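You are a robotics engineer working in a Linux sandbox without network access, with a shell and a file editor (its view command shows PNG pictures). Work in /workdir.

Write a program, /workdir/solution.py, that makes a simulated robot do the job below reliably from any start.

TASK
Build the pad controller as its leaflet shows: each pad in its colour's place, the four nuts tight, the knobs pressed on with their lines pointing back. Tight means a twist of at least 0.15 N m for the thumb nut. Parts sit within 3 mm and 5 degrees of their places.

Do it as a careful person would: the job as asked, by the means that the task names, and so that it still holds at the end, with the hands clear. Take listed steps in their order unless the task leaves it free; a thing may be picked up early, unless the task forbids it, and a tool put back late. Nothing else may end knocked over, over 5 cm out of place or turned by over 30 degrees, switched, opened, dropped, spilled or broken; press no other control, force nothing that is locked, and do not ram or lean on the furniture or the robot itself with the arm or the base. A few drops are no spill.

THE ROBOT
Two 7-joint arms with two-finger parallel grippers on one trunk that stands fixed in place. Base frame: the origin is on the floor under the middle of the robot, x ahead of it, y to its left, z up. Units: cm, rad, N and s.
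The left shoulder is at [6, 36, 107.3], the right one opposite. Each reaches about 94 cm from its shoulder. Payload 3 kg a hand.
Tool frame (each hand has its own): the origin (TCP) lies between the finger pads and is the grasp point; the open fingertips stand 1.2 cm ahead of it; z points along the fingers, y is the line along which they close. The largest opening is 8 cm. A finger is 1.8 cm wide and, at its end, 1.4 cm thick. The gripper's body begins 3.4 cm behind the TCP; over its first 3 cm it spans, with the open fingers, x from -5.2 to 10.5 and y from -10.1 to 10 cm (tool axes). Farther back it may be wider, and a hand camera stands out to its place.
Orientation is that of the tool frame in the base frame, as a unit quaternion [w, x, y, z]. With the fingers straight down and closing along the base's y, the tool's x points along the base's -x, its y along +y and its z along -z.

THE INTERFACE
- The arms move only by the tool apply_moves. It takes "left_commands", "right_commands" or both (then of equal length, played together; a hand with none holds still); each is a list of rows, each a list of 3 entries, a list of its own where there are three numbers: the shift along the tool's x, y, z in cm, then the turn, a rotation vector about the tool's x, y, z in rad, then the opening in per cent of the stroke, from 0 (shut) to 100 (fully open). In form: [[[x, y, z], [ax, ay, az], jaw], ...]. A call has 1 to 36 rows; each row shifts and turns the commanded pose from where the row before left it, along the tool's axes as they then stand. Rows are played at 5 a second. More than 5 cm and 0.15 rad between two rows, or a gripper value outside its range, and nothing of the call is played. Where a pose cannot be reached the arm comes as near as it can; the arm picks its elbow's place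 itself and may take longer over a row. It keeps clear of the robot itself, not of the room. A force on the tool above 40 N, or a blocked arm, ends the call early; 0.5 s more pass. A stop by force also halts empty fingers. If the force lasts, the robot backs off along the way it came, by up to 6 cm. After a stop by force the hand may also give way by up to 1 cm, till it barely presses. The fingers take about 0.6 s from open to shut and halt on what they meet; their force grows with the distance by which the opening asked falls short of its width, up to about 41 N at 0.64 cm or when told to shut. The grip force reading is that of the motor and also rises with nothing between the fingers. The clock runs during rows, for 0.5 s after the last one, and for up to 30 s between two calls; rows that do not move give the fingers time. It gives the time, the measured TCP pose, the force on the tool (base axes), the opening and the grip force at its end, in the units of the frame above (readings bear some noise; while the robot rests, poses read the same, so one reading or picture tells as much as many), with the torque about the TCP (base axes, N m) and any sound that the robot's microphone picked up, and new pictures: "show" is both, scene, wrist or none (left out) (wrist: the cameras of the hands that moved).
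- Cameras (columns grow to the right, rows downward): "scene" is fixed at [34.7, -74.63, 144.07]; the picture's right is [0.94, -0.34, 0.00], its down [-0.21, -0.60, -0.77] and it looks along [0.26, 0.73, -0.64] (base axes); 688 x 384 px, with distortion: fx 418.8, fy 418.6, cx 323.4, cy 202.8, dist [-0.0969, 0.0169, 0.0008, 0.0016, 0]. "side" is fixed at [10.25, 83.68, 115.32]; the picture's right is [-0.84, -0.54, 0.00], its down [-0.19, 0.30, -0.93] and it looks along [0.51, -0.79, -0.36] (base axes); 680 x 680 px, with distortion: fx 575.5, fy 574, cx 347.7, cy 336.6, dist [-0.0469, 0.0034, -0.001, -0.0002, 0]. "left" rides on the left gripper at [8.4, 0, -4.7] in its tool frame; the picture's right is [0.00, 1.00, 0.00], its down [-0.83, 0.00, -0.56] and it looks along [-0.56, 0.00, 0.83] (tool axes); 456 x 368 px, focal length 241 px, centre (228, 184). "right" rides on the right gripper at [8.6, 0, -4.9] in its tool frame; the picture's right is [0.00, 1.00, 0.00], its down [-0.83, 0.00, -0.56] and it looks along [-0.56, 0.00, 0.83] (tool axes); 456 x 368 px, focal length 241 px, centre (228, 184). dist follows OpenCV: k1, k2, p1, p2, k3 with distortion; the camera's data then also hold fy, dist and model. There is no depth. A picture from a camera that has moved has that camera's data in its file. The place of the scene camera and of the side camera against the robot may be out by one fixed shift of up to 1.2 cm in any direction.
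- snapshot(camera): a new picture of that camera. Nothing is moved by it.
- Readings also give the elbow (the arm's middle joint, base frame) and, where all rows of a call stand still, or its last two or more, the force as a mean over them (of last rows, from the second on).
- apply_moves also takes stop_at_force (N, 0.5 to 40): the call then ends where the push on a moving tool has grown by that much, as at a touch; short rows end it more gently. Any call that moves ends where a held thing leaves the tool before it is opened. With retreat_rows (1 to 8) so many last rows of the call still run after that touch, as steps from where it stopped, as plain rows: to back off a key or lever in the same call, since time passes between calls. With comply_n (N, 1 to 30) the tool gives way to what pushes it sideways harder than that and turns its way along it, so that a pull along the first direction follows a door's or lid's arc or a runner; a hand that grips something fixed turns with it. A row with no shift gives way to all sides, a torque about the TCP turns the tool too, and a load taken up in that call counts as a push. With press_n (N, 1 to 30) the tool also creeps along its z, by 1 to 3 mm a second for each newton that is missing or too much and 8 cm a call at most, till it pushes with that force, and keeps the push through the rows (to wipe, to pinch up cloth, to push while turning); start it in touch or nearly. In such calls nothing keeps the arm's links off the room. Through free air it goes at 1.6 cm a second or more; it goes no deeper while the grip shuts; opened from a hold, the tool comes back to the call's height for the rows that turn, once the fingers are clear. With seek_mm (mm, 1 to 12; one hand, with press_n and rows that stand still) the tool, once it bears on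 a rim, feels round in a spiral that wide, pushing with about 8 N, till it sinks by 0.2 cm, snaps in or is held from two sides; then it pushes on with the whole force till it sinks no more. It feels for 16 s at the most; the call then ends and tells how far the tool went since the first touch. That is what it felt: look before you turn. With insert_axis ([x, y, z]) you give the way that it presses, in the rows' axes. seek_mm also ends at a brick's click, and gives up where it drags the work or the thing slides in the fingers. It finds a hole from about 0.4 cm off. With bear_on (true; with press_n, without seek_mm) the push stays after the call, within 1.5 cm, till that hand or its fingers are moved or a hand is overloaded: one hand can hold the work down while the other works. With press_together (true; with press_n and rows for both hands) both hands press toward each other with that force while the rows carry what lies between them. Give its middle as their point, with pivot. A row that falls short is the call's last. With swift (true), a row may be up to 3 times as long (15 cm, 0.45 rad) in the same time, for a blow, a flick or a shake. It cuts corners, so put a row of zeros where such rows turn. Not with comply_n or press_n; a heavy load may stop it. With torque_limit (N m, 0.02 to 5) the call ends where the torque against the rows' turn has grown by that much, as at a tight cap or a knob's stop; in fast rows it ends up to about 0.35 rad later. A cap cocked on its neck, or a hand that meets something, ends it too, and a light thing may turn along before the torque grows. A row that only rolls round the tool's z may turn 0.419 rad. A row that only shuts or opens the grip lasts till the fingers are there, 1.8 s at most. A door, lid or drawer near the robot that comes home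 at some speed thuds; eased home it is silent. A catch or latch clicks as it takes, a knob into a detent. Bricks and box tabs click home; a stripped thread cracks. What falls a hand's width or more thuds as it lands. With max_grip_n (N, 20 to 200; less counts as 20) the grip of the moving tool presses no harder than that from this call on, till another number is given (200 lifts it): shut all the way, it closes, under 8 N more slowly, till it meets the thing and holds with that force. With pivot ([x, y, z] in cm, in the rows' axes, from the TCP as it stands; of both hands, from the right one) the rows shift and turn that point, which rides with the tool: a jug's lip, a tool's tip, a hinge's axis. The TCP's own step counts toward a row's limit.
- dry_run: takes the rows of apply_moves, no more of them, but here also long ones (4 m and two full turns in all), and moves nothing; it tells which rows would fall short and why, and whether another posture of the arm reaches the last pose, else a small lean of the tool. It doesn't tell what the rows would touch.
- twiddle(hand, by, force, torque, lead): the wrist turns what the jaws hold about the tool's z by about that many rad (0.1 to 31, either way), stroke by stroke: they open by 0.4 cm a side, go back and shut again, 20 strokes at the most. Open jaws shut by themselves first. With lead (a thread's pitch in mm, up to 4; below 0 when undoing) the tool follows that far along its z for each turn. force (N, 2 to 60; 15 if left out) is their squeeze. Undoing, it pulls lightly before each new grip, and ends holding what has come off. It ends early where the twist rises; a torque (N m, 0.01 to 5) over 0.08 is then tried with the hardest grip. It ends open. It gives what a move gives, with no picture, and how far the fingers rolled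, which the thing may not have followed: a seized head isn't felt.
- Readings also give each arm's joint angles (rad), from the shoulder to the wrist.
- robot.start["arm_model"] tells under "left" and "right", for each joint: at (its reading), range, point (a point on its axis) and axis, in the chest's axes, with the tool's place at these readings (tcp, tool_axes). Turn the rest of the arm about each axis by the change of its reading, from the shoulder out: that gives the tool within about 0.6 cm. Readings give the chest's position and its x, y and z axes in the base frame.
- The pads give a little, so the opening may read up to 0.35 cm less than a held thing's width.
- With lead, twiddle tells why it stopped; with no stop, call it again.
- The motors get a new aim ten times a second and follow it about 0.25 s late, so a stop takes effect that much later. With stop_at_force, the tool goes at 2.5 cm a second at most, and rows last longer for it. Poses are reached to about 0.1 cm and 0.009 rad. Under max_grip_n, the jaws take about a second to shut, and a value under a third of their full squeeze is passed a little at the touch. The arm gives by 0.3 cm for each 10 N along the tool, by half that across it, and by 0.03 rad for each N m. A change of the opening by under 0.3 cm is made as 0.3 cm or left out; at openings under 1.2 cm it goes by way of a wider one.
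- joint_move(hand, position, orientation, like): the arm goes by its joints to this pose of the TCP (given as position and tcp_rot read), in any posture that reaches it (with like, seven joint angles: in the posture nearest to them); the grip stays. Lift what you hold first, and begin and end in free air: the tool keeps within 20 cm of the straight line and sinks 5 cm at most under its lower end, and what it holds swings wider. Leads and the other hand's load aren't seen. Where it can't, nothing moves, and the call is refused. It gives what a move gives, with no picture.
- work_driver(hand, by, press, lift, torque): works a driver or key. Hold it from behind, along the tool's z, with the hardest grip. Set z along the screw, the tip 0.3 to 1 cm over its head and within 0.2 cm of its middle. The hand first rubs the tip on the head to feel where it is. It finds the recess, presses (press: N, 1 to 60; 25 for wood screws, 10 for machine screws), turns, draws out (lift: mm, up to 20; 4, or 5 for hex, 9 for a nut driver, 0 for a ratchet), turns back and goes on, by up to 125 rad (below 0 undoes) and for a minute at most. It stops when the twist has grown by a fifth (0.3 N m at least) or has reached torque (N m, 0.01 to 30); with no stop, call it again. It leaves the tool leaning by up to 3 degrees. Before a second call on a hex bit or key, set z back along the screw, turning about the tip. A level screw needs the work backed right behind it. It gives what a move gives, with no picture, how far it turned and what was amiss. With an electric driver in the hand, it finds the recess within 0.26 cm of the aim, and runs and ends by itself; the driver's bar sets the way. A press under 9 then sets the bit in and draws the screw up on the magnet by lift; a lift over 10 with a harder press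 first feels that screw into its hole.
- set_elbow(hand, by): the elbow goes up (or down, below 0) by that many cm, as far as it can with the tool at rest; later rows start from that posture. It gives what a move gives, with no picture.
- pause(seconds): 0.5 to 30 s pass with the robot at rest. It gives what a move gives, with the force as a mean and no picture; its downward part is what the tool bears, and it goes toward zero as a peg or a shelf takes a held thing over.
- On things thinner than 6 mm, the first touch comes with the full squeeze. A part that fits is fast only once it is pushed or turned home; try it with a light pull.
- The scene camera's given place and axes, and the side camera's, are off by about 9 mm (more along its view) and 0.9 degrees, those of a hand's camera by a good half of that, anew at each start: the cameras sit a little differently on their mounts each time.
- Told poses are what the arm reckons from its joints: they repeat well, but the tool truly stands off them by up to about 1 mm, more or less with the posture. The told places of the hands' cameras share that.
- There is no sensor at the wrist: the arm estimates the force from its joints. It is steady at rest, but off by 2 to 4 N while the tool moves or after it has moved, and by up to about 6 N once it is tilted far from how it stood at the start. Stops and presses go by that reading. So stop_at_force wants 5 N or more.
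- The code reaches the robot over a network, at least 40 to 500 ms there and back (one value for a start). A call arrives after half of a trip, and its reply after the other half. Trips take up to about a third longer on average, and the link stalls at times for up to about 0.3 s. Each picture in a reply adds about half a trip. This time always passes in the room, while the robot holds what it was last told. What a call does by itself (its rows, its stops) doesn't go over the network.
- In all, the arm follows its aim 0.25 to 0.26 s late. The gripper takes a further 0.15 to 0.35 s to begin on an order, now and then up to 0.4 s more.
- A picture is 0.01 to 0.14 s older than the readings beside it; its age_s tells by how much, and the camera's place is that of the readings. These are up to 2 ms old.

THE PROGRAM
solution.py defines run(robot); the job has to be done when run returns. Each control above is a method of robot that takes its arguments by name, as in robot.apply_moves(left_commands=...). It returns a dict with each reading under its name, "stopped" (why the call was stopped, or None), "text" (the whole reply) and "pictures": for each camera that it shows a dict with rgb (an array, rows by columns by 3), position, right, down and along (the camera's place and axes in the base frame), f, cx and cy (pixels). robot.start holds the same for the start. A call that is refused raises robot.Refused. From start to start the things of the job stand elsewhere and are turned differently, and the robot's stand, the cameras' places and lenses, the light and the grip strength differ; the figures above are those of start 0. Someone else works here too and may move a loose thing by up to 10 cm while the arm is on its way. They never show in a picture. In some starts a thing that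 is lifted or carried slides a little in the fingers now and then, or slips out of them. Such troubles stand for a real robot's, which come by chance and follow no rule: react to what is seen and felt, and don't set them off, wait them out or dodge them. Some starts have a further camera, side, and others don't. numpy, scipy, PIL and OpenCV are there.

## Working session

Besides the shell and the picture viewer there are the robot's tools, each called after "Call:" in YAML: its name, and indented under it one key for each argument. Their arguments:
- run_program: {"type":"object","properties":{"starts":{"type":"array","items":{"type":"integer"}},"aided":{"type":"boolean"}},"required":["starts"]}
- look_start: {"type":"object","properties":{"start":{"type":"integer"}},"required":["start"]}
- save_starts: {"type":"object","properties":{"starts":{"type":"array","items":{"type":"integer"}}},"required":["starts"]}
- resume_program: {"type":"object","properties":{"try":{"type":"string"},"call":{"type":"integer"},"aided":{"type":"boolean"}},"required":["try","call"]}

Start 0 reads:
time_s: 0.0
left_position: [48.58, 35.79, 104.76]
left_tcp_rot: [0.0, 0.0, 1.0, 0.0]
left_wrist_force: [0.0, 0.0, 0.0]
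left_torque: [0.0, 0.0, 0.0]
left_width: 7.99
left_gripper_force: 0.1
left_joint angles: [0.019, -0.339, -0.014, 2.496, -0.005, 0.984, 0.009]
left_elbow: [3.2, 36.2, 139.8]
right_position: [40.69, -5.31, 105.36]
right_tcp_rot: [0.0, -0.001, 1.0, 0.0]
right_wrist_force: [0.0, 0.0, 0.0]
right_torque: [0.0, 0.0, 0.0]
right_width: 7.99
right_gripper_force: 0.0
right_joint angles: [0.618, -0.234, 0.101, 2.375, 0.028, 0.998, 0.702]
right_elbow: [6.09, -34.88, 139.89]
chest position: [-0.01, -0.01, 107.29]
chest axes: [[1.0, 0.0004, 0.0], [-0.0004, 1.0, 0.0], [0.0, 0.0, 1.0]]
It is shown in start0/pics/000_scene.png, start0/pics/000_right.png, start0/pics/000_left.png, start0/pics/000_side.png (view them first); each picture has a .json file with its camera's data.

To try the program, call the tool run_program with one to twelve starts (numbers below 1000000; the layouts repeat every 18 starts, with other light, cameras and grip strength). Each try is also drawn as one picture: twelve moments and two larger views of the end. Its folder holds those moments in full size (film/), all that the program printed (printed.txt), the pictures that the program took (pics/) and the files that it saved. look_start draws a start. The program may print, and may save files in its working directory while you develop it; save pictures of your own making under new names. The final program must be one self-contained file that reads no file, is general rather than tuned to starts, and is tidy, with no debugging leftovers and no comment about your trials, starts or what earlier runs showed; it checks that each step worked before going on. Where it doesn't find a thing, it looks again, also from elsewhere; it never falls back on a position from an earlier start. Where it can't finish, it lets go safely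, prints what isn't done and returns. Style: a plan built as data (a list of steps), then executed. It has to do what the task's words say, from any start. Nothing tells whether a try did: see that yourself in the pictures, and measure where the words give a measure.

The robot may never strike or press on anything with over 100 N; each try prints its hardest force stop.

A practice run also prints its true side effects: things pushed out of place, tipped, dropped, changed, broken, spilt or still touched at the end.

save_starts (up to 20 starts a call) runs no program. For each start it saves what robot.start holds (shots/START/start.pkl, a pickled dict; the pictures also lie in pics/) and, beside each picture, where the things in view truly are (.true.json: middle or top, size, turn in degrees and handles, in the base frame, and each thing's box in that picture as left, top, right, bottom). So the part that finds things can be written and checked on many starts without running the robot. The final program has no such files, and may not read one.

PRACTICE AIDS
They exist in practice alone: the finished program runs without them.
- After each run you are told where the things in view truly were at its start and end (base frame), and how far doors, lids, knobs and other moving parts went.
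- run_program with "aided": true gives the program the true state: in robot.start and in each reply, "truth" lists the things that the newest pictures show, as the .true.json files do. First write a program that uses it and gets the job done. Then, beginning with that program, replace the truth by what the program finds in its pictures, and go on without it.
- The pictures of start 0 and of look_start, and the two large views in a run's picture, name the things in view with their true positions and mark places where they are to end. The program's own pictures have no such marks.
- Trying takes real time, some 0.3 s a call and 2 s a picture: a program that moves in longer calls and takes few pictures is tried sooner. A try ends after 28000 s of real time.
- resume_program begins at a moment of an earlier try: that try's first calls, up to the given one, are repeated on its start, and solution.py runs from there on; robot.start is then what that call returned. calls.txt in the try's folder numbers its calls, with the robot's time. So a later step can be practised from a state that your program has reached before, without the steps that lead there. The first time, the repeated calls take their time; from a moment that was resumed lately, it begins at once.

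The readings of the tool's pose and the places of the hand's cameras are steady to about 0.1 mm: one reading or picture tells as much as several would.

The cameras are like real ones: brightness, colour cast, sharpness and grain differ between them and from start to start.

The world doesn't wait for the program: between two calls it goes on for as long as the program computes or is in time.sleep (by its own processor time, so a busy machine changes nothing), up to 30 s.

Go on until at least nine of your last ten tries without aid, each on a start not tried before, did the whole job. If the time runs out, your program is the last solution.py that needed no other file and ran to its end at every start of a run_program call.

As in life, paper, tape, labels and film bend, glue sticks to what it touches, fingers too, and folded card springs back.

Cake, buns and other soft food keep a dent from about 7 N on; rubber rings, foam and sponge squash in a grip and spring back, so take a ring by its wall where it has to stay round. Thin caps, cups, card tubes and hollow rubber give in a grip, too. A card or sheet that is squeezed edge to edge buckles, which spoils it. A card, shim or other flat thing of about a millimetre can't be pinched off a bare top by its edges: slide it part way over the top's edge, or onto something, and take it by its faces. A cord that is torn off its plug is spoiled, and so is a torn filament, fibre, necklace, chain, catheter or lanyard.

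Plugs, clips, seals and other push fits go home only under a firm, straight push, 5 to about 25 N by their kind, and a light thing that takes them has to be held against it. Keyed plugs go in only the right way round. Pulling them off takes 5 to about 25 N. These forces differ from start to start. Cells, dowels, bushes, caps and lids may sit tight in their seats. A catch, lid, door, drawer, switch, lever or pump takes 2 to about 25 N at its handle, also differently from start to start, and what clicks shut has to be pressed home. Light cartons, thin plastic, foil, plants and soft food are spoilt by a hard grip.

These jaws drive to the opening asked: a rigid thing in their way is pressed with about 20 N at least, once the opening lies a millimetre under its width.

```bash
cd /workdir && ls -laR . | head -50 && for f in start0/pics/*.json; do echo $f; cat $f; echo; done; nproc; free -g; python3 -V; pip list 2>/dev/null
```

```text
.:
total 16
drwxr-xr-x  4 agent agent 4096 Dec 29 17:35 .
drwxr-xr-x 22 root  root  4096 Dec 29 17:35 ..
drwxr-xr-x  2 agent agent 4096 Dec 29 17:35 pics
drwxr-xr-x  3 agent agent 4096 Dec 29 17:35 start0

./pics:
total 8
drwxr-xr-x 2 agent agent 4096 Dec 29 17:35 .
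drwxr-xr-x 4 agent agent 4096 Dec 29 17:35 ..

./start0:
total 12
drwxr-xr-x 3 agent agent 4096 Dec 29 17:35 .
drwxr-xr-x 4 agent agent 4096 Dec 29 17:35 ..
drwxr-xr-x 2 agent agent 4096 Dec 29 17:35 pics

./start0/pics:
total 1400
drwxr-xr-x 2 agent agent   4096 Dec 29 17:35 .
drwxr-xr-x 3 agent agent   4096 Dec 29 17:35 ..
-rw-r--r-- 1 agent agent    189 Jan  1  1970 000_left.json
-rw-r--r-- 1 agent agent 197430 Jan  1  1970 000_left.png
-rw-r--r-- 1 agent agent    194 Jan  1  1970 000_right.json
-rw-r--r-- 1 agent agent 228624 Jan  1  1970 000_right.png
-rw-r--r-- 1 agent agent    273 Jan  1  1970 000_scene.json
-rw-r--r-- 1 agent agent 441253 Jan  1  1970 000_scene.png
-rw-r--r-- 1 agent agent    276 Jan  1  1970 000_side.json
-rw-r--r-- 1 agent agent 533158 Jan  1  1970 000_side.png
start0/pics/000_left.json
{"position": [40.14, 35.82, 109.46], "right": [-0.0, 1.0, 0.0003], "down": [0.827, -0.0002, 0.5622], "along": [0.5622, 0.0002, -0.827], "f": 240.7, "cx": 228.0, "cy": 184.0, "age_s": 0.045}
start0/pics/000_right.json
{"position": [31.92, -5.22, 110.15], "right": [-0.0023, 1.0, -0.0004], "down": [0.8262, 0.0021, 0.5634], "along": [0.5634, 0.0009, -0.8262], "f": 240.7, "cx": 228.0, "cy": 184.0, "age_s": 0.052}
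start0/pics/000_scene.json
{"position": [34.7, -74.63, 144.07], "right": [0.9422, -0.335, 0.0], "down": [-0.2136, -0.6008, -0.7703], "along": [0.2581, 0.7258, -0.6376], "f": 418.8, "cx": 323.4, "cy": 202.8, "fy": 418.6, "dist": [-0.0969, 0.0169, 0.0008, 0.0016, 0], "model": "radial", "age_s": 0.071}
start0/pics/000_side.json
{"position": [10.25, 83.68, 115.32], "right": [-0.8404, -0.5419, 0.0], "down": [-0.1928, 0.2989, -0.9346], "along": [0.5065, -0.7855, -0.3557], "f": 575.5, "cx": 347.7, "cy": 336.6, "fy": 574.0, "dist": [-0.0469, 0.0034, -0.001, -0.0002, 0], "model": "radial", "age_s": 0.067}
2
               total        used        free      shared  buff/cache   available
Mem:               3           0           3           0           0           3
Swap:              0           0           0
Python 3.13.15
```

View /workdir/start0/pics/000_scene.png

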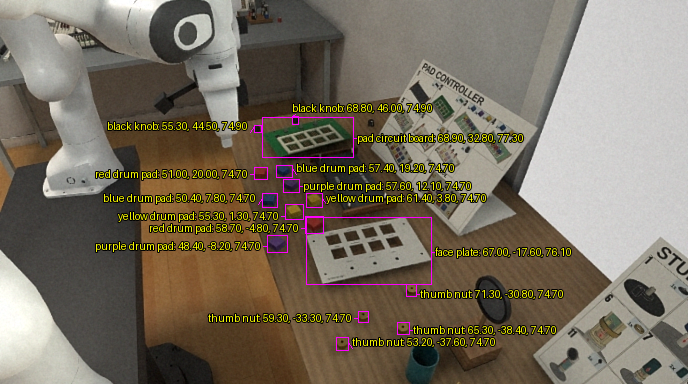

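View /workdir/start0/pics/000_right.png

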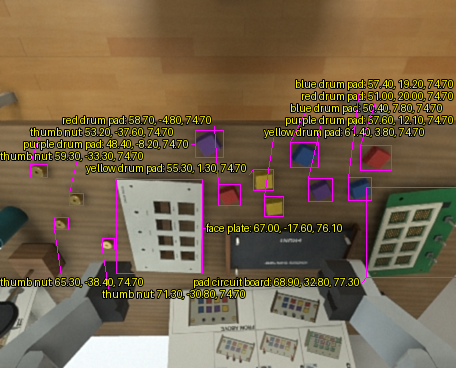

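View /workdir/start0/pics/000_left.png

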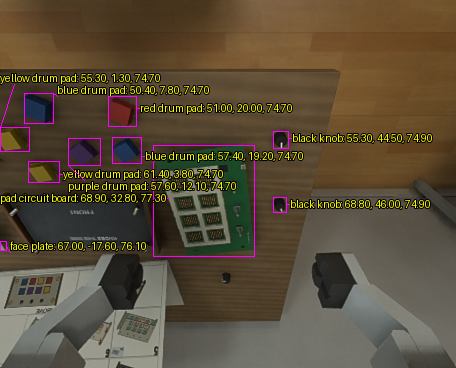

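View /workdir/start0/pics/000_side.png

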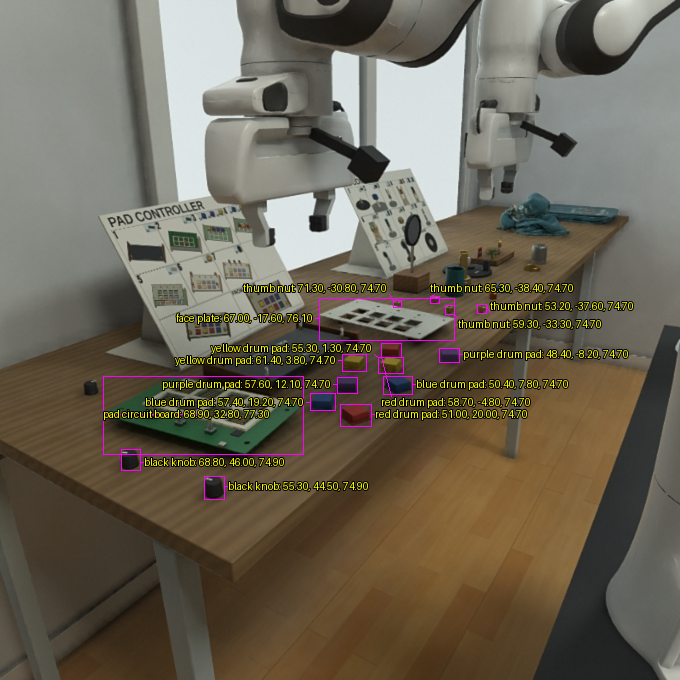

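Call:
save_starts:
  starts: [0,1,2,3,4,5,6,7,8,9,10,11,12,13,14,15,16,17]

```text
shots/0: start.pkl, pics/000_scene.true.json, pics/000_right.true.json, pics/000_left.true.json, pics/000_side.true.json
shots/1: start.pkl, pics/000_scene.true.json, pics/000_right.true.json, pics/000_left.true.json, pics/000_side.true.json
shots/2: start.pkl, pics/000_scene.true.json, pics/000_right.true.json, pics/000_left.true.json, pics/000_side.true.json
shots/3: start.pkl, pics/000_scene.true.json, pics/000_right.true.json, pics/000_left.true.json, pics/000_side.true.json
shots/4: start.pkl, pics/000_scene.true.json, pics/000_right.true.json, pics/000_left.true.json, pics/000_side.true.json
shots/5: start.pkl, pics/000_scene.true.json, pics/000_right.true.json, pics/000_left.true.json, pics/000_side.true.json
shots/6: start.pkl, pics/000_scene.true.json, pics/000_right.true.json, pics/000_left.true.json, pics/000_side.true.json
shots/7: start.pkl, pics/000_scene.true.json, pics/000_right.true.json, pics/000_left.true.json, pics/000_side.true.json
shots/8: start.pkl, pics/000_scene.true.json, pics/000_right.true.json, pics/000_left.true.json, pics/000_side.true.json
shots/9: start.pkl, pics/000_scene.true.json, pics/000_right.true.json, pics/000_left.true.json, pics/000_side.true.json
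shots/10: start.pkl, pics/000_scene.true.json, pics/000_right.true.json, pics/000_left.true.json, pics/000_side.true.json
shots/11: start.pkl, pics/000_scene.true.json, pics/000_right.true.json, pics/000_left.true.json, pics/000_side.true.json
shots/12: start.pkl, pics/000_scene.true.json, pics/000_right.true.json, pics/000_left.true.json, pics/000_side.true.json
shots/13: start.pkl, pics/000_scene.true.json, pics/000_right.true.json, pics/000_left.true.json, pics/000_side.true.json
shots/14: start.pkl, pics/000_scene.true.json, pics/000_right.true.json, pics/000_left.true.json, pics/000_side.true.json
shots/15: start.pkl, pics/000_scene.true.json, pics/000_right.true.json, pics/000_left.true.json, pics/000_side.true.json
shots/16: start.pkl, pics/000_scene.true.json, pics/000_right.true.json, pics/000_left.true.json, pics/000_side.true.json
shots/17: start.pkl, pics/000_scene.true.json, pics/000_right.true.json, pics/000_left.true.json, pics/000_side.true.json
```

Call:
look_start:
  start: 1

```text
time_s: 0.0
left_position: [54.99, 16.88, 103.22]
left_tcp_rot: [0.0, -0.001, 1.0, 0.0]
left_wrist_force: [0.0, 0.0, 0.0]
left_torque: [0.0, 0.0, 0.0]
left_width: 8.0
left_gripper_force: 0.1
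left_joint angles: [0.286, -0.023, 0.086, 2.199, 0.002, 0.963, 0.372]
left_elbow: [13.0, 33.2, 139.1]
right_position: [58.15, -29.48, 105.67]
right_tcp_rot: [0.0, 0.0, 1.0, 0.0]
right_wrist_force: [0.0, 0.0, 0.0]
right_torque: [0.0, 0.0, 0.0]
right_width: 8.0
right_gripper_force: 0.1
right_joint angles: [0.089, -0.051, 0.033, 2.168, 0.002, 1.023, 0.122]
right_elbow: [12.61, -35.11, 139.3]
chest position: [-0.0, -0.01, 107.29]
chest axes: [[1.0, 0.0004, 0.0], [-0.0004, 1.0, 0.0], [0.0, 0.0, 1.0]]
pictures: runs/002_start1/pics/000_scene.png, runs/002_start1/pics/000_right.png, runs/002_start1/pics/000_left.png, runs/002_start1/pics/000_side.png
```

View /workdir/runs/002_start1/pics/000_scene.png

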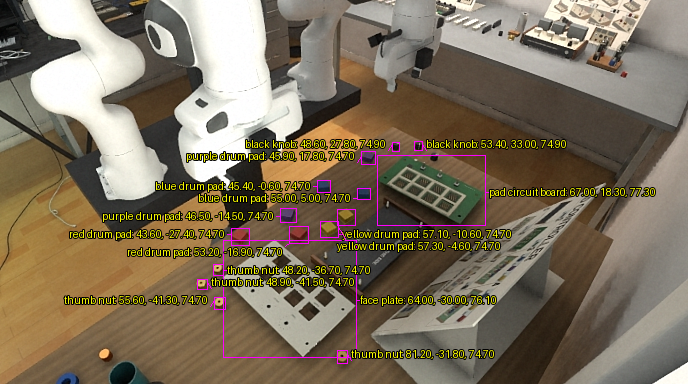

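```bash
cd /workdir && mkdir -p tmp && cat > tools_m.py <<'E'
import pickle, json, numpy as np, cv2
def load(i): return pickle.load(open(f'shots/{i}/start.pkl','rb'))
def truth(i):
    T={}
    import glob
    out=[]
    for f in glob.glob(f'shots/{i}/pics/*.true.json'):
        for t in json.load(open(f))['things']:
            k=(t['name'],tuple(t.get('centre',t.get('top',[]))))
            if k not in T: T[k]=t
    return list(T.values())
def montage(ims,cols,path,scale=1):
    h=max(i.shape[0] for i in ims); w=max(i.shape[1] for i in ims)
    rows=(len(ims)+cols-1)//cols
    M=np.zeros((rows*h,cols*w,3),np.uint8)
    for k,i in enumerate(ims):
        r,c=divmod(k,cols); M[r*h:r*h+i.shape[0],c*w:c*w+i.shape[1]]=i
    if scale!=1: M=cv2.resize(M,None,fx=scale,fy=scale,interpolation=cv2.INTER_CUBIC if scale>1 else cv2.INTER_AREA)
    cv2.imwrite(path,M[:,:,::-1])
E
python3 -c "
from tools_m import *
for i in range(18):
    s=load(i); print(i,list(s['pictures']),[p['rgb'].shape for p in s['pictures'].values()], s['left_position'],s['right_position'], s['pictures']['scene']['position'], s['pictures']['left']['f'])
    for t in sorted(truth(i),key=lambda t:t['name']):
        if 'pad' in t['name'] and 'drum' in t['name']: print('    ',t['name'][:6],t['centre'][:2],end='')
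    print()
    for t in sorted(truth(i),key=lambda t:t['name']):
        if 'drum' not in t['name']: print('    ',t['name'],t['centre'],t['yaw'],t['size'] if 'nut' not in t['name'] and 'knob' not in t['name'] else '',end='')
    print()
montage([load(i)['pictures']['scene']['rgb'] for i in range(9)],3,'tmp/m1.png')
montage([load(i)['pictures']['scene']['rgb'] for i in range(9,18)],3,'tmp/m2.png')
"
```

```text
0 ['scene', 'right', 'left', 'side'] [(384, 688, 3), (368, 456, 3), (368, 456, 3), (680, 680, 3)] [48.58, 35.79, 104.76] [40.69, -5.31, 105.36] [ 34.7  -74.63 144.07] 240.7
     blue d [50.4, 7.8]     blue d [57.4, 19.2]     purple [57.6, 12.1]     purple [48.4, -8.2]     red dr [51.0, 20.0]     red dr [58.7, -4.8]     yellow [61.4, 3.8]     yellow [55.3, 1.3]
     black knob [55.3, 44.5, 74.9] -83.0      black knob [68.8, 46.0, 74.9] -67.0      face plate [67.0, -17.6, 76.1] 176.0 [24.8, 14.6, 0.2]     pad circuit board [68.9, 32.8, 77.3] 7.0 [24.8, 14.6, 2.5]     thumb nut [59.3, -33.3, 74.7] -135.0      thumb nut [65.3, -38.4, 74.7] 54.0      thumb nut [53.2, -37.6, 74.7] 56.0      thumb nut [71.3, -30.8, 74.7] 43.0 
1 ['scene', 'right', 'left', 'side'] [(384, 688, 3), (368, 456, 3), (368, 456, 3), (680, 680, 3)] [54.99, 16.88, 103.22] [58.15, -29.48, 105.67] [ 99.72 -55.67 144.59] 240.7
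     blue d [55.0, 5.0]     blue d [45.4, -0.6]     purple [45.9, 17.8]     purple [46.5, -14.5]     red dr [43.6, -27.4]     red dr [53.2, -16.9]     yellow [57.1, -10.6]     yellow [57.3, -4.6]
     black knob [48.6, 27.8, 74.9] -33.0      black knob [53.4, 33.0, 74.9] -138.0      face plate [64.0, -30.0, 76.1] -179.0 [24.8, 14.6, 0.2]     pad circuit board [67.0, 18.3, 77.3] 4.0 [24.8, 14.6, 2.5]     thumb nut [48.9, -41.5, 74.7] 145.0      thumb nut [48.2, -36.7, 74.7] -108.0      thumb nut [55.6, -41.3, 74.7] -66.0      thumb nut [81.2, -31.8, 74.7] -96.0 
2 ['scene', 'right', 'left', 'side'] [(384, 688, 3), (368, 456, 3), (368, 456, 3), (680, 680, 3)] [51.03, 16.03, 100.18] [50.87, -26.73, 104.58] [ -4.19 -83.22 138.04] 240.7
     blue d [48.6, -28.4]     blue d [52.1, -12.6]     purple [40.8, 16.3]     purple [50.4, -22.8]     red dr [37.4, -14.7]     red dr [50.1, -3.4]     yellow [45.8, -10.5]     yellow [42.0, -0.5]
     black knob [44.3, 26.2, 74.9] -70.0      black knob [49.6, 27.7, 74.9] -108.0      face plate [58.9, -39.1, 76.1] -179.0 [24.8, 14.6, 0.2]     pad circuit board [58.5, 13.7, 77.3] 5.0 [24.8, 14.6, 2.5]     thumb nut [47.8, -49.8, 74.7] -157.0      thumb nut [41.0, -23.9, 74.7] 24.0      thumb nut [42.0, -56.1, 74.7] -174.0      thumb nut [76.3, -54.7, 74.7] 68.0 
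3 ['scene', 'right', 'left', 'side'] [(384, 688, 3), (368, 456, 3), (368, 456, 3), (680, 680, 3)] [48.15, 30.89, 98.71] [58.66, -11.9, 106.29] [ 17.71 -72.83 150.28] 240.7
     blue d [46.2, 3.0]     blue d [43.8, 9.4]     purple [50.6, 9.3]     purple [39.8, -16.3]     red dr [39.8, 25.1]     red dr [46.5, -14.4]     yellow [50.9, -7.9]     yellow [42.8, 31.6]
     black knob [43.4, 37.9, 74.9] -45.0      black knob [56.5, 36.2, 74.9] -151.0      face plate [64.1, -26.6, 76.1] -180.0 [24.8, 14.6, 0.2]     pad circuit board [61.2, 21.0, 77.3] -2.0 [24.8, 14.6, 2.5]     thumb nut [43.0, -24.8, 74.7] -95.0      thumb nut [76.7, -42.9, 74.7] 12.0      thumb nut [45.2, -20.2, 74.7] 147.0      thumb nut [56.2, -48.2, 74.7] 17.0 
4 ['scene', 'right', 'left', 'side'] [(384, 688, 3), (368, 456, 3), (368, 456, 3), (680, 680, 3)] [52.05, 25.49, 104.84] [52.94, -23.64, 106.76] [ 68.3  -83.51 143.51] 240.7
     blue d [55.2, 26.3]     blue d [64.0, 13.6]     purple [54.9, 18.1]     purple [56.7, -2.8]     red dr [57.3, -33.7]     red dr [64.6, -3.3]     yellow [66.0, 4.9]     yellow [56.9, -20.2]
     black knob [56.4, 33.0, 74.9] 116.0      black knob [82.0, 43.7, 74.9] 26.0      face plate [74.1, -27.2, 76.1] -176.0 [24.8, 14.6, 0.2]     pad circuit board [72.5, 28.0, 77.3] 0.0 [24.8, 14.6, 2.5]     thumb nut [64.6, -13.2, 74.7] -15.0      thumb nut [54.9, -24.8, 74.7] -82.0      thumb nut [66.8, -45.5, 74.7] 34.0      thumb nut [76.5, -41.6, 74.7] -62.0 
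5 ['scene', 'right', 'left', 'side'] [(384, 688, 3), (368, 456, 3), (368, 456, 3), (680, 680, 3)] [46.28, 32.45, 106.68] [54.3, -12.7, 103.62] [ 51.78  73.93 155.84] 240.7
     blue d [65.7, 15.1]     blue d [53.2, 16.2]     purple [62.3, 3.8]     purple [57.4, -15.2]     red dr [54.4, 1.7]     red dr [62.9, -3.3]     yellow [58.5, 12.8]     yellow [55.1, 35.0]
     black knob [57.8, 46.4, 74.9] -15.0      black knob [74.7, 46.7, 74.9] 94.0      face plate [75.1, -19.1, 76.1] -178.0 [24.8, 14.6, 0.2]     pad circuit board [73.8, 32.6, 77.3] -5.0 [24.8, 14.6, 2.5]     thumb nut [63.8, -30.3, 74.7] -93.0      thumb nut [55.6, -28.8, 74.7] 70.0      thumb nut [73.2, -32.5, 74.7] -137.0      thumb nut [86.7, -31.0, 74.7] 46.0 
6 ['scene', 'right', 'left', 'side'] [(384, 688, 3), (368, 456, 3), (368, 456, 3), (680, 680, 3)] [49.9, 36.32, 104.5] [53.14, -12.92, 104.98] [ 47.73  23.39 176.85] 240.7
     blue d [59.0, 8.7]     blue d [67.0, 6.2]     purple [58.8, 34.9]     purple [62.3, -35.6]     red dr [55.6, 22.3]     red dr [54.0, -19.0]     yellow [64.2, -3.6]     yellow [53.3, 8.3]
     black knob [55.0, 28.0, 74.9] 63.0      black knob [64.5, 38.5, 74.9] -132.0      face plate [74.6, -21.0, 76.1] -176.0 [24.8, 14.6, 0.2]     pad circuit board [76.1, 25.9, 77.3] -2.0 [24.8, 14.6, 2.5]     thumb nut [55.9, -0.6, 74.7] -3.0      thumb nut [57.0, -12.4, 74.7] -78.0      thumb nut [70.6, -34.8, 74.7] 46.0      thumb nut [82.6, -34.7, 74.7] 71.0 
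7 ['scene', 'right', 'left', 'side'] [(384, 688, 3), (368, 456, 3), (368, 456, 3), (680, 680, 3)] [51.44, 27.32, 107.01] [53.4, -13.0, 107.62] [ 24.56  67.63 141.74] 240.7
     blue d [66.4, 5.8]     blue d [62.7, 16.0]     purple [53.7, 21.5]     purple [65.7, -7.8]     red dr [58.6, 3.9]     red dr [55.7, 12.7]     yellow [53.2, -12.4]     yellow [56.3, 32.8]
     black knob [64.8, 39.9, 74.9] -33.0      black knob [82.1, 41.2, 74.9] -155.0      face plate [75.9, -23.6, 76.1] 178.0 [24.8, 14.6, 0.2]     pad circuit board [74.7, 27.6, 77.3] -1.0 [24.8, 14.6, 2.5]     thumb nut [57.0, -29.1, 74.7] 59.0      thumb nut [57.9, -17.4, 74.7] -75.0      thumb nut [77.8, -41.5, 74.7] -115.0      thumb nut [68.6, -35.7, 74.7] -148.0 
8 ['scene', 'right', 'left', 'side'] [(384, 688, 3), (368, 456, 3), (368, 456, 3), (680, 680, 3)] [51.8, 20.0, 102.03] [55.73, -26.87, 99.19] [ 95.47 -97.58 173.23] 240.7
     blue d [61.3, -0.3]     blue d [52.0, 20.7]     purple [55.5, 2.2]     purple [50.0, -19.2]     red dr [60.5, -7.0]     red dr [48.6, -33.5]     yellow [60.7, -14.5]     yellow [54.3, -6.7]
     black knob [53.0, 28.2, 74.9] -65.0      black knob [80.9, 27.5, 74.9] 52.0      face plate [67.2, -29.5, 76.1] -180.0 [24.8, 14.6, 0.2]     pad circuit board [68.3, 17.0, 77.3] 0.0 [24.8, 14.6, 2.5]     thumb nut [60.8, -51.8, 74.7] -133.0      thumb nut [52.1, -40.2, 74.7] -90.0      thumb nut [61.9, -43.4, 74.7] 138.0      thumb nut [77.9, -41.0, 74.7] -96.0 
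9 ['scene', 'right', 'left', 'side'] [(384, 688, 3), (368, 456, 3), (368, 456, 3), (680, 680, 3)] [49.77, 20.63, 103.42] [57.21, -23.93, 99.71] [105.9   50.69 194.56] 240.7
     blue d [51.6, -1.3]     blue d [49.8, 19.4]     purple [59.5, -1.6]     purple [58.2, -18.4]     red dr [51.9, -19.5]     red dr [48.8, -12.2]     yellow [56.0, -11.7]     yellow [49.1, 9.0]
     black knob [57.9, 32.8, 74.9] -84.0      black knob [62.2, 33.4, 74.9] -148.0      face plate [66.9, -36.0, 76.1] -179.0 [24.8, 14.6, 0.2]     pad circuit board [67.5, 17.8, 77.3] 9.0 [24.8, 14.6, 2.5]     thumb nut [49.5, -46.0, 74.7] -13.0      thumb nut [61.6, -12.2, 74.7] 127.0      thumb nut [56.7, -48.8, 74.7] 14.0      thumb nut [74.8, -51.4, 74.7] -13.0 
10 ['scene', 'right', 'left', 'side'] [(384, 688, 3), (368, 456, 3), (368, 456, 3), (680, 680, 3)] [58.05, 33.57, 107.0] [50.85, -7.06, 98.94] [ 92.92 -74.82 143.53] 240.7
     blue d [54.9, 1.8]     blue d [46.6, 32.5]     purple [47.7, 17.5]     purple [47.2, -10.4]     red dr [45.7, -3.2]     red dr [56.1, -45.7]     yellow [53.4, 7.6]     yellow [44.8, -19.0]
     black knob [47.3, 41.5, 74.9] -148.0      black knob [65.8, 41.6, 74.9] -83.0      face plate [66.6, -24.1, 76.1] 174.0 [24.8, 14.6, 0.2]     pad circuit board [64.5, 27.1, 77.3] -2.0 [24.8, 14.6, 2.5]     thumb nut [49.7, -47.5, 74.7] 13.0      thumb nut [46.4, -33.8, 74.7] 121.0      thumb nut [84.6, -26.4, 74.7] -3.0      thumb nut [77.1, -45.8, 74.7] -66.0 
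11 ['scene', 'right', 'left', 'side'] [(384, 688, 3), (368, 456, 3), (368, 456, 3), (680, 680, 3)] [62.71, 24.53, 107.87] [60.45, -22.06, 103.08] [ 41.71 -82.47 142.83] 240.7
     blue d [60.6, 3.0]     blue d [51.7, 32.7]     purple [51.0, 5.2]     purple [50.7, -21.5]     red dr [57.6, -15.4]     red dr [59.5, -4.7]     yellow [53.2, -46.7]     yellow [53.7, -2.5]
     black knob [52.6, 26.5, 74.9] -45.0      black knob [61.7, 31.8, 74.9] -166.0      face plate [67.6, -32.6, 76.1] -179.0 [24.8, 14.6, 0.2]     pad circuit board [68.9, 17.3, 77.3] 3.0 [24.8, 14.6, 2.5]     thumb nut [62.6, -20.0, 74.7] 64.0      thumb nut [65.6, -46.8, 74.7] -175.0      thumb nut [50.8, -34.1, 74.7] 122.0      thumb nut [87.9, -37.4, 74.7] 84.0 
12 ['scene', 'right', 'left', 'side'] [(384, 688, 3), (368, 456, 3), (368, 456, 3), (680, 680, 3)] [49.11, 35.31, 101.02] [48.01, -7.36, 99.05] [ 97.71   5.92 179.21] 240.7
     blue d [60.2, 4.3]     blue d [59.0, 12.0]     purple [50.8, 37.6]     purple [48.9, -9.6]     red dr [60.8, -2.4]     red dr [49.6, -24.3]     yellow [52.4, 23.9]     yellow [51.4, 15.0]
     black knob [51.7, 29.2, 74.9] -83.0      black knob [61.6, 41.1, 74.9] -127.0      face plate [67.5, -22.0, 76.1] -180.0 [24.8, 14.6, 0.2]     pad circuit board [70.4, 29.5, 77.3] -1.0 [24.8, 14.6, 2.5]     thumb nut [55.8, -10.3, 74.7] -64.0      thumb nut [91.1, -18.9, 74.7] 163.0      thumb nut [70.4, -34.5, 74.7] 98.0      thumb nut [78.3, -36.5, 74.7] 122.0 
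13 ['scene', 'right', 'left', 'side'] [(384, 688, 3), (368, 456, 3), (368, 456, 3), (680, 680, 3)] [51.44, 19.95, 103.46] [48.48, -24.03, 108.79] [ 19.65 -82.63 138.94] 240.7
     blue d [51.1, 4.0]     blue d [52.2, -3.2]     purple [39.8, 18.6]     purple [38.2, -13.6]     red dr [44.4, -10.7]     red dr [38.6, -20.4]     yellow [41.4, 4.6]     yellow [51.2, -12.0]
     black knob [41.6, 25.1, 74.9] 81.0      black knob [52.6, 35.9, 74.9] -128.0      face plate [55.9, -27.9, 76.1] -179.0 [24.8, 14.6, 0.2]     pad circuit board [58.1, 22.1, 77.3] -3.0 [24.8, 14.6, 2.5]     thumb nut [56.1, -42.9, 74.7] 24.0      thumb nut [45.6, -49.1, 74.7] 104.0      thumb nut [58.2, -50.0, 74.7] -99.0      thumb nut [80.9, -19.5, 74.7] 167.0 
14 ['scene', 'right', 'left', 'side'] [(384, 688, 3), (368, 456, 3), (368, 456, 3), (680, 680, 3)] [53.17, 34.16, 105.63] [50.44, -21.14, 98.21] [   1.3  -101.36  159.26] 240.7
     blue d [47.3, -0.9]     blue d [54.3, 6.4]     purple [45.1, 26.2]     purple [51.5, -14.1]     red dr [43.4, -12.6]     red dr [50.4, -7.6]     yellow [47.0, 7.3]     yellow [56.9, -5.0]
     black knob [51.7, 36.5, 74.9] 66.0      black knob [61.4, 36.2, 74.9] -134.0      face plate [62.0, -27.0, 76.1] 176.0 [24.8, 14.6, 0.2]     pad circuit board [62.5, 23.0, 77.3] 0.0 [24.8, 14.6, 2.5]     thumb nut [54.4, -44.2, 74.7] 120.0      thumb nut [44.6, -29.3, 74.7] 168.0      thumb nut [60.7, -39.7, 74.7] -177.0      thumb nut [88.3, -21.6, 74.7] 134.0 
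15 ['scene', 'right', 'left', 'side'] [(384, 688, 3), (368, 456, 3), (368, 456, 3), (680, 680, 3)] [52.05, 14.39, 102.23] [33.77, -67.55, 98.15] [ 30.4  -79.5  163.46] 240.7
     blue d [64.2, -2.5]     blue d [58.0, -26.3]     purple [56.3, 13.3]     purple [61.7, -16.9]     red dr [64.3, -10.3]     red dr [55.8, -12.5]     yellow [60.0, -47.9]     yellow [53.8, 1.3]
     black knob [55.2, 23.8, 74.9] -52.0      black knob [68.2, 25.6, 74.9] -128.0      face plate [74.6, -35.1, 76.1] -177.0 [24.8, 14.6, 0.2]     pad circuit board [73.3, 12.6, 77.3] -2.0 [24.8, 14.6, 2.5]     thumb nut [58.9, -42.4, 74.7] 161.0      thumb nut [68.5, -46.2, 74.7] 64.0      thumb nut [73.8, -49.5, 74.7] 53.0      thumb nut [86.4, -49.2, 74.7] 158.0 
16 ['scene', 'right', 'left', 'side'] [(384, 688, 3), (368, 456, 3), (368, 456, 3), (680, 680, 3)] [51.92, 26.33, 106.58] [51.52, -8.81, 102.68] [ 29.04 -72.4  144.62] 240.7
     blue d [55.7, 4.1]     blue d [55.1, 13.5]     purple [44.9, 13.9]     purple [45.7, -13.5]     red dr [44.4, -3.2]     red dr [52.3, -11.9]     yellow [53.3, -3.2]     yellow [45.5, 24.5]
     black knob [48.3, 39.4, 74.9] 41.0      black knob [60.6, 40.2, 74.9] -143.0      face plate [64.9, -24.9, 76.1] -178.0 [24.8, 14.6, 0.2]     pad circuit board [63.0, 28.0, 77.3] 0.0 [24.8, 14.6, 2.5]     thumb nut [45.5, -28.9, 74.7] 0.0      thumb nut [48.8, -20.2, 74.7] 23.0      thumb nut [60.7, -38.6, 74.7] 16.0      thumb nut [70.9, -42.1, 74.7] 141.0 
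17 ['scene', 'right', 'left', 'side'] [(384, 688, 3), (368, 456, 3), (368, 456, 3), (680, 680, 3)] [49.74, 25.26, 98.84] [51.45, -23.43, 104.46] [ 32.83 -82.29 138.2 ] 240.7
     blue d [56.5, 1.8]     blue d [62.4, -0.6]     purple [57.5, 11.5]     purple [58.1, -23.7]     red dr [56.6, -16.0]     red dr [66.6, -24.3]     yellow [67.3, -6.7]     yellow [56.7, -3.6]
     black knob [55.6, 25.7, 74.9] -31.0      black knob [65.3, 30.2, 74.9] -152.0      face plate [80.1, -36.5, 76.1] 174.0 [24.8, 14.6, 0.2]     pad circuit board [78.0, 17.4, 77.3] 2.0 [24.8, 14.6, 2.5]     thumb nut [62.1, -43.0, 74.7] 164.0      thumb nut [63.3, -15.3, 74.7] 33.0      thumb nut [65.3, -48.1, 74.7] -115.0      thumb nut [89.9, -14.0, 74.7] -141.0 
```

View /workdir/tmp/m1.png

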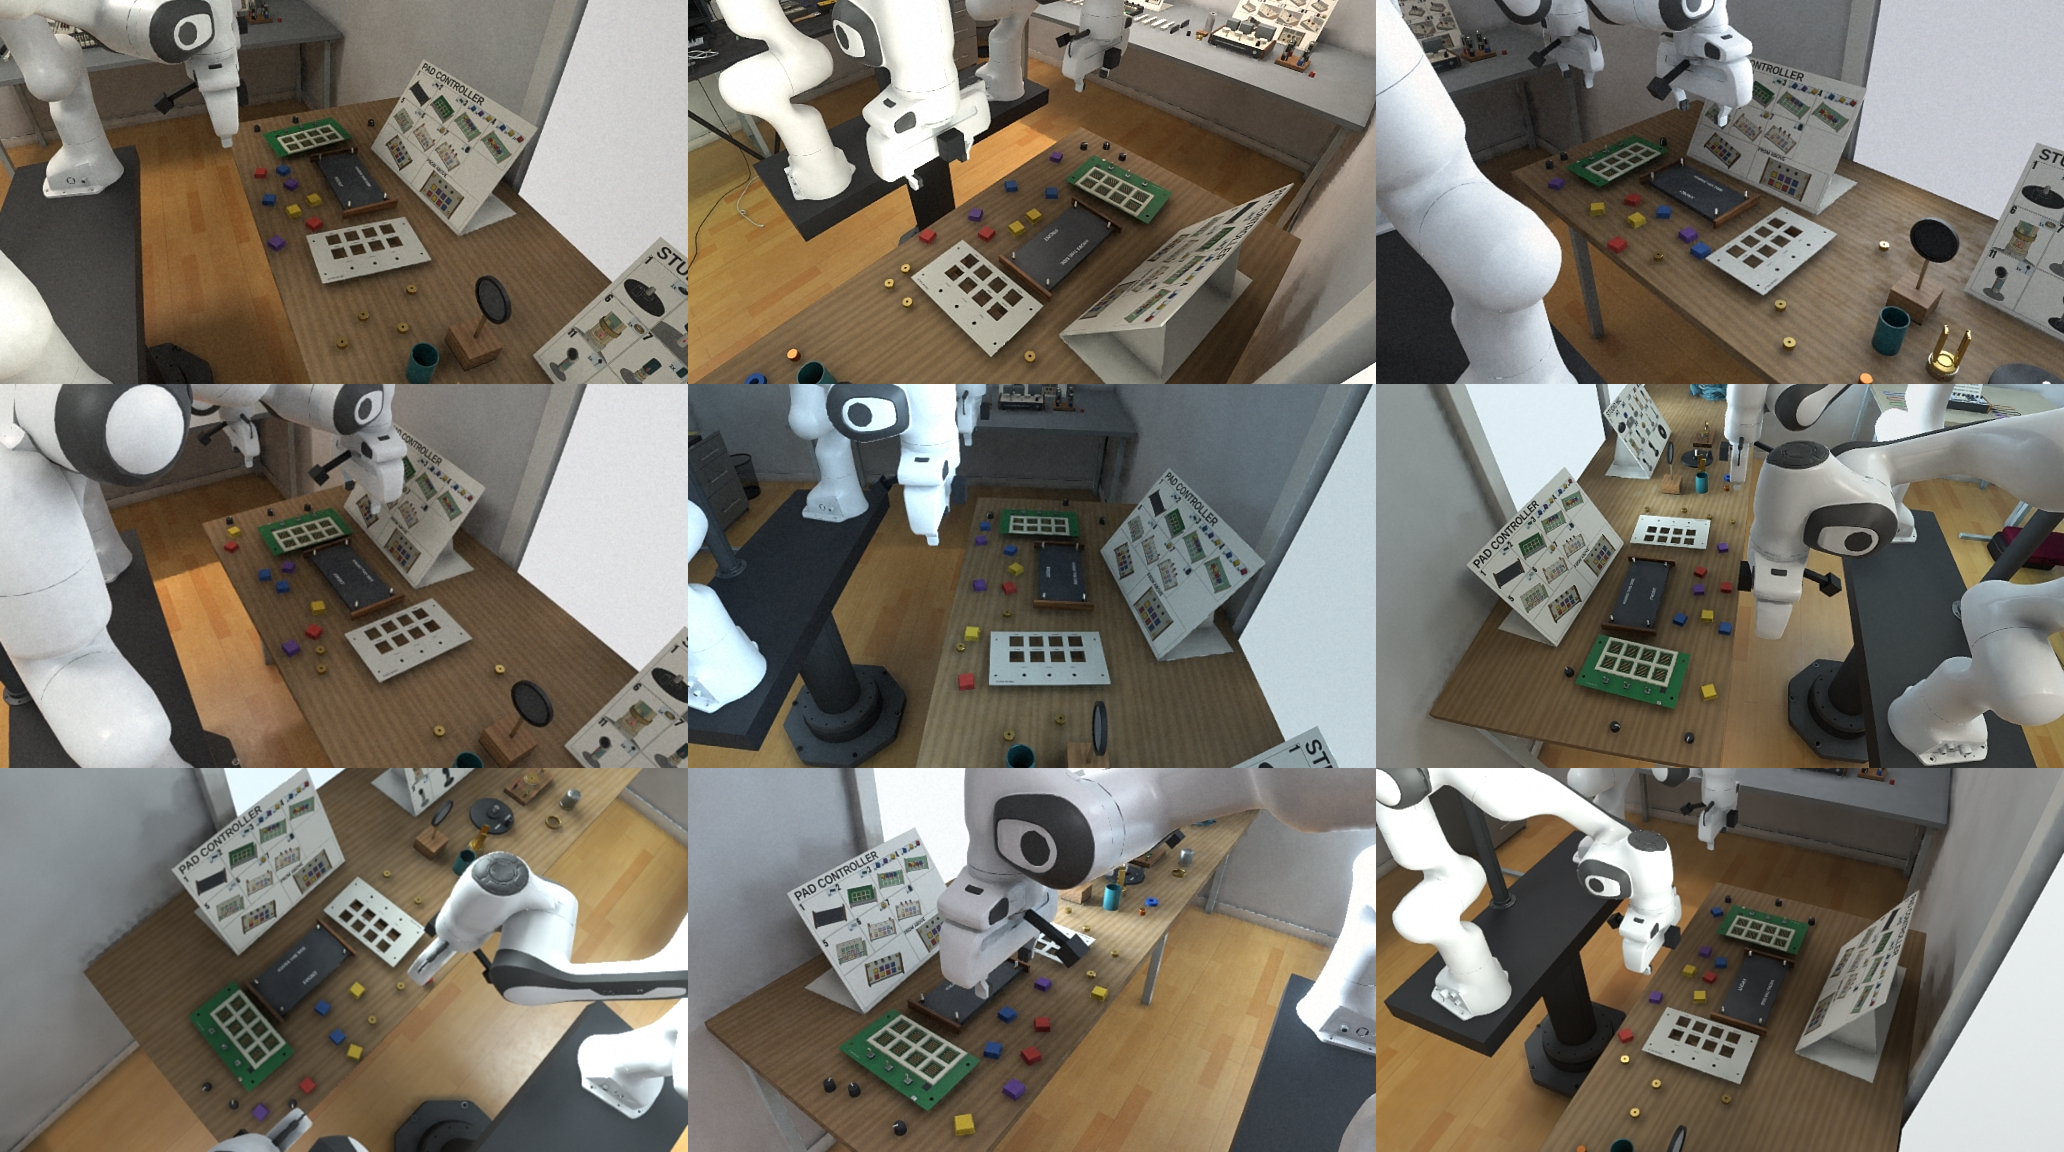

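View /workdir/tmp/m2.png

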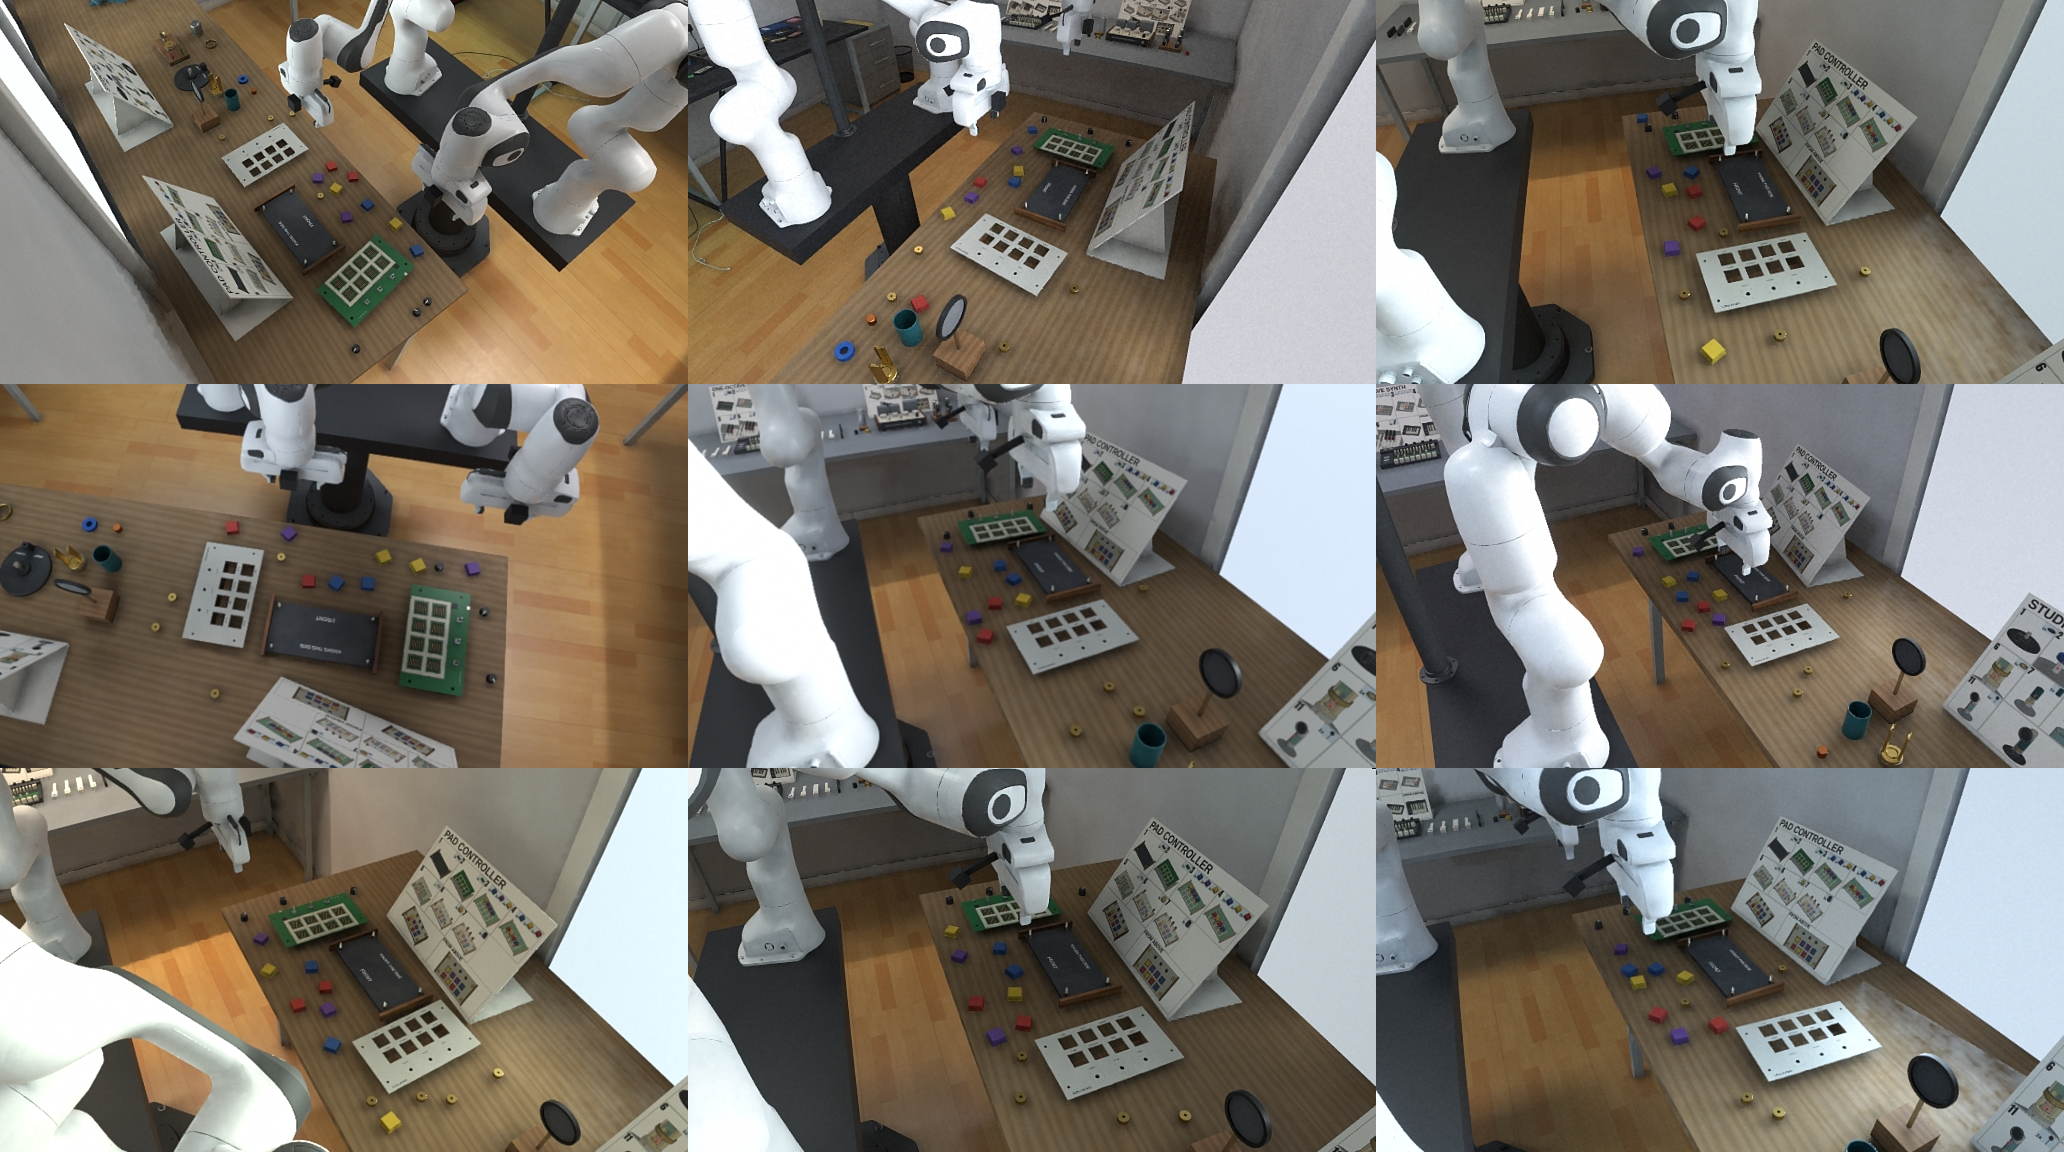

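```bash
cd /workdir && cat > base.py <<'E'
import numpy as np, cv2, pickle
from scipy.spatial.transform import Rotation as Rot
def quat_R(q): return Rot.from_quat([q[1],q[2],q[3],q[0]]).as_matrix()
def R_quat(R):
    q=Rot.from_matrix(R).as_quat(); return [q[3],q[0],q[1],q[2]]
def Rz(a): return Rot.from_rotvec([0,0,a]).as_matrix()
def Ry(a): return Rot.from_rotvec([0,a,0]).as_matrix()
def Rx(a): return Rot.from_rotvec([a,0,0]).as_matrix()
DOWN=np.diag([-1.,1,-1])
def down(yaw=0,pitch=0): return Rz(yaw)@Ry(-pitch)@DOWN   # pitch>0: fingers lean forward
class Arm:
    def __init__(s,robot,name):
        s.robot=robot; s.name=name; s.r=robot.start
        s.p=np.array(s.r[name+'_position'],float); s.R=quat_R(s.r[name+'_tcp_rot']); s.jaw=s.r[name+'_width']/8*100
        s.jaw=min(100,s.jaw)
    def rows(s,p,R,jaw=None,v=4.5,w=0.14):
        p=np.array(p,float)
        rv=Rot.from_matrix(s.R.T@R).as_rotvec()
        n=max(1,int(np.ceil(max(np.linalg.norm(p-s.p)/v,np.linalg.norm(rv)/w))))
        out=[];Rc=s.R.copy()
        if jaw is not None: s.jaw=jaw
        for k in range(n):
            out.append([list(map(float,Rc.T@(p-s.p)/n)),list(map(float,rv/n)),float(s.jaw)])
            Rc=Rc@Rot.from_rotvec(rv/n).as_matrix()
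        s.p=p;s.R=R
        return out
    def play(s,rows,**k):
        for i in range(0,len(rows),36):
            s.r=s.robot.apply_moves(**{s.name+'_commands':rows[i:i+36]},**k)
            if s.r['stopped']:
                print('STOP',s.r['stopped']); break
        return s.r
    def go(s,p,R=None,jaw=None,v=4.5,**k):
        r=s.play(s.rows(p,s.R if R is None else R,jaw,v),**k)
        e=np.array(r[s.name+'_position'])-s.p
        if np.linalg.norm(e)>0.15: print('off',s.name,e.round(2))
        return r
    def look_at(s,target,dist,yaw=0,pitch=0):
        R=down(yaw,pitch); cam=np.array(target)-dist*(R@np.array([-.562,0,.827]))
        s.go(cam-R@np.array([8.5,0,-4.8]),R)
    def snap(s,tag):
        r=s.robot.snapshot(camera=s.name)
        pickle.dump(r,open(tag+'.pkl','wb'))
        cv2.imwrite('z_'+tag+'.png',r['pictures'][s.name]['rgb'][:,:,::-1])
        return r
E
cat > ex1.py <<'E'
def run(robot):
    L=Arm(robot,'left');Rr=Arm(robot,'right')
    print([a for a in dir(robot) if not a.startswith('_')])
    Rr.go([45,-25,105])
    print(Rr.r['text'])
    L.look_at([68.9,32.8,76],28,0,-0.3); r=L.snap('board1'); print(r['text'], r.keys())
    L.look_at([68.9,32.8,76],22,0,-0.55); L.snap('board2')
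    L.look_at([68.9,32.8,76],20,0,0.2); L.snap('board3')
    L.look_at([68.8,46,75],13,0,0); L.snap('knob1')
    L.look_at([55.3,44.5,75],12.5,0,0); L.snap('knob2')
    L.look_at([51,20,75],13,0,0); L.snap('pad1')
    L.go([50,30,100])
    L.look_at([68,8,75],28,0,-0.3); L.snap('case1')
    L.look_at([68,8,75],20,0,0.1); L.snap('case2')
    L.look_at([90,5,88],32,0,0.3); L.snap('leaf1')
    L.look_at([88,5,84],22,0,0.3); L.snap('leaf2')
    L.go([50,35,100],down())
    Rr.look_at([67,-17.6,76],24,0,-0.5); Rr.snap('plate1')
    Rr.look_at([67,-17.6,76],20,0,0.2); Rr.snap('plate2')
    Rr.look_at([59.3,-33.3,75],12.5,0,0); Rr.snap('nut1')
E
cat base.py ex1.py > solution.py
```

```text
(no output)
```

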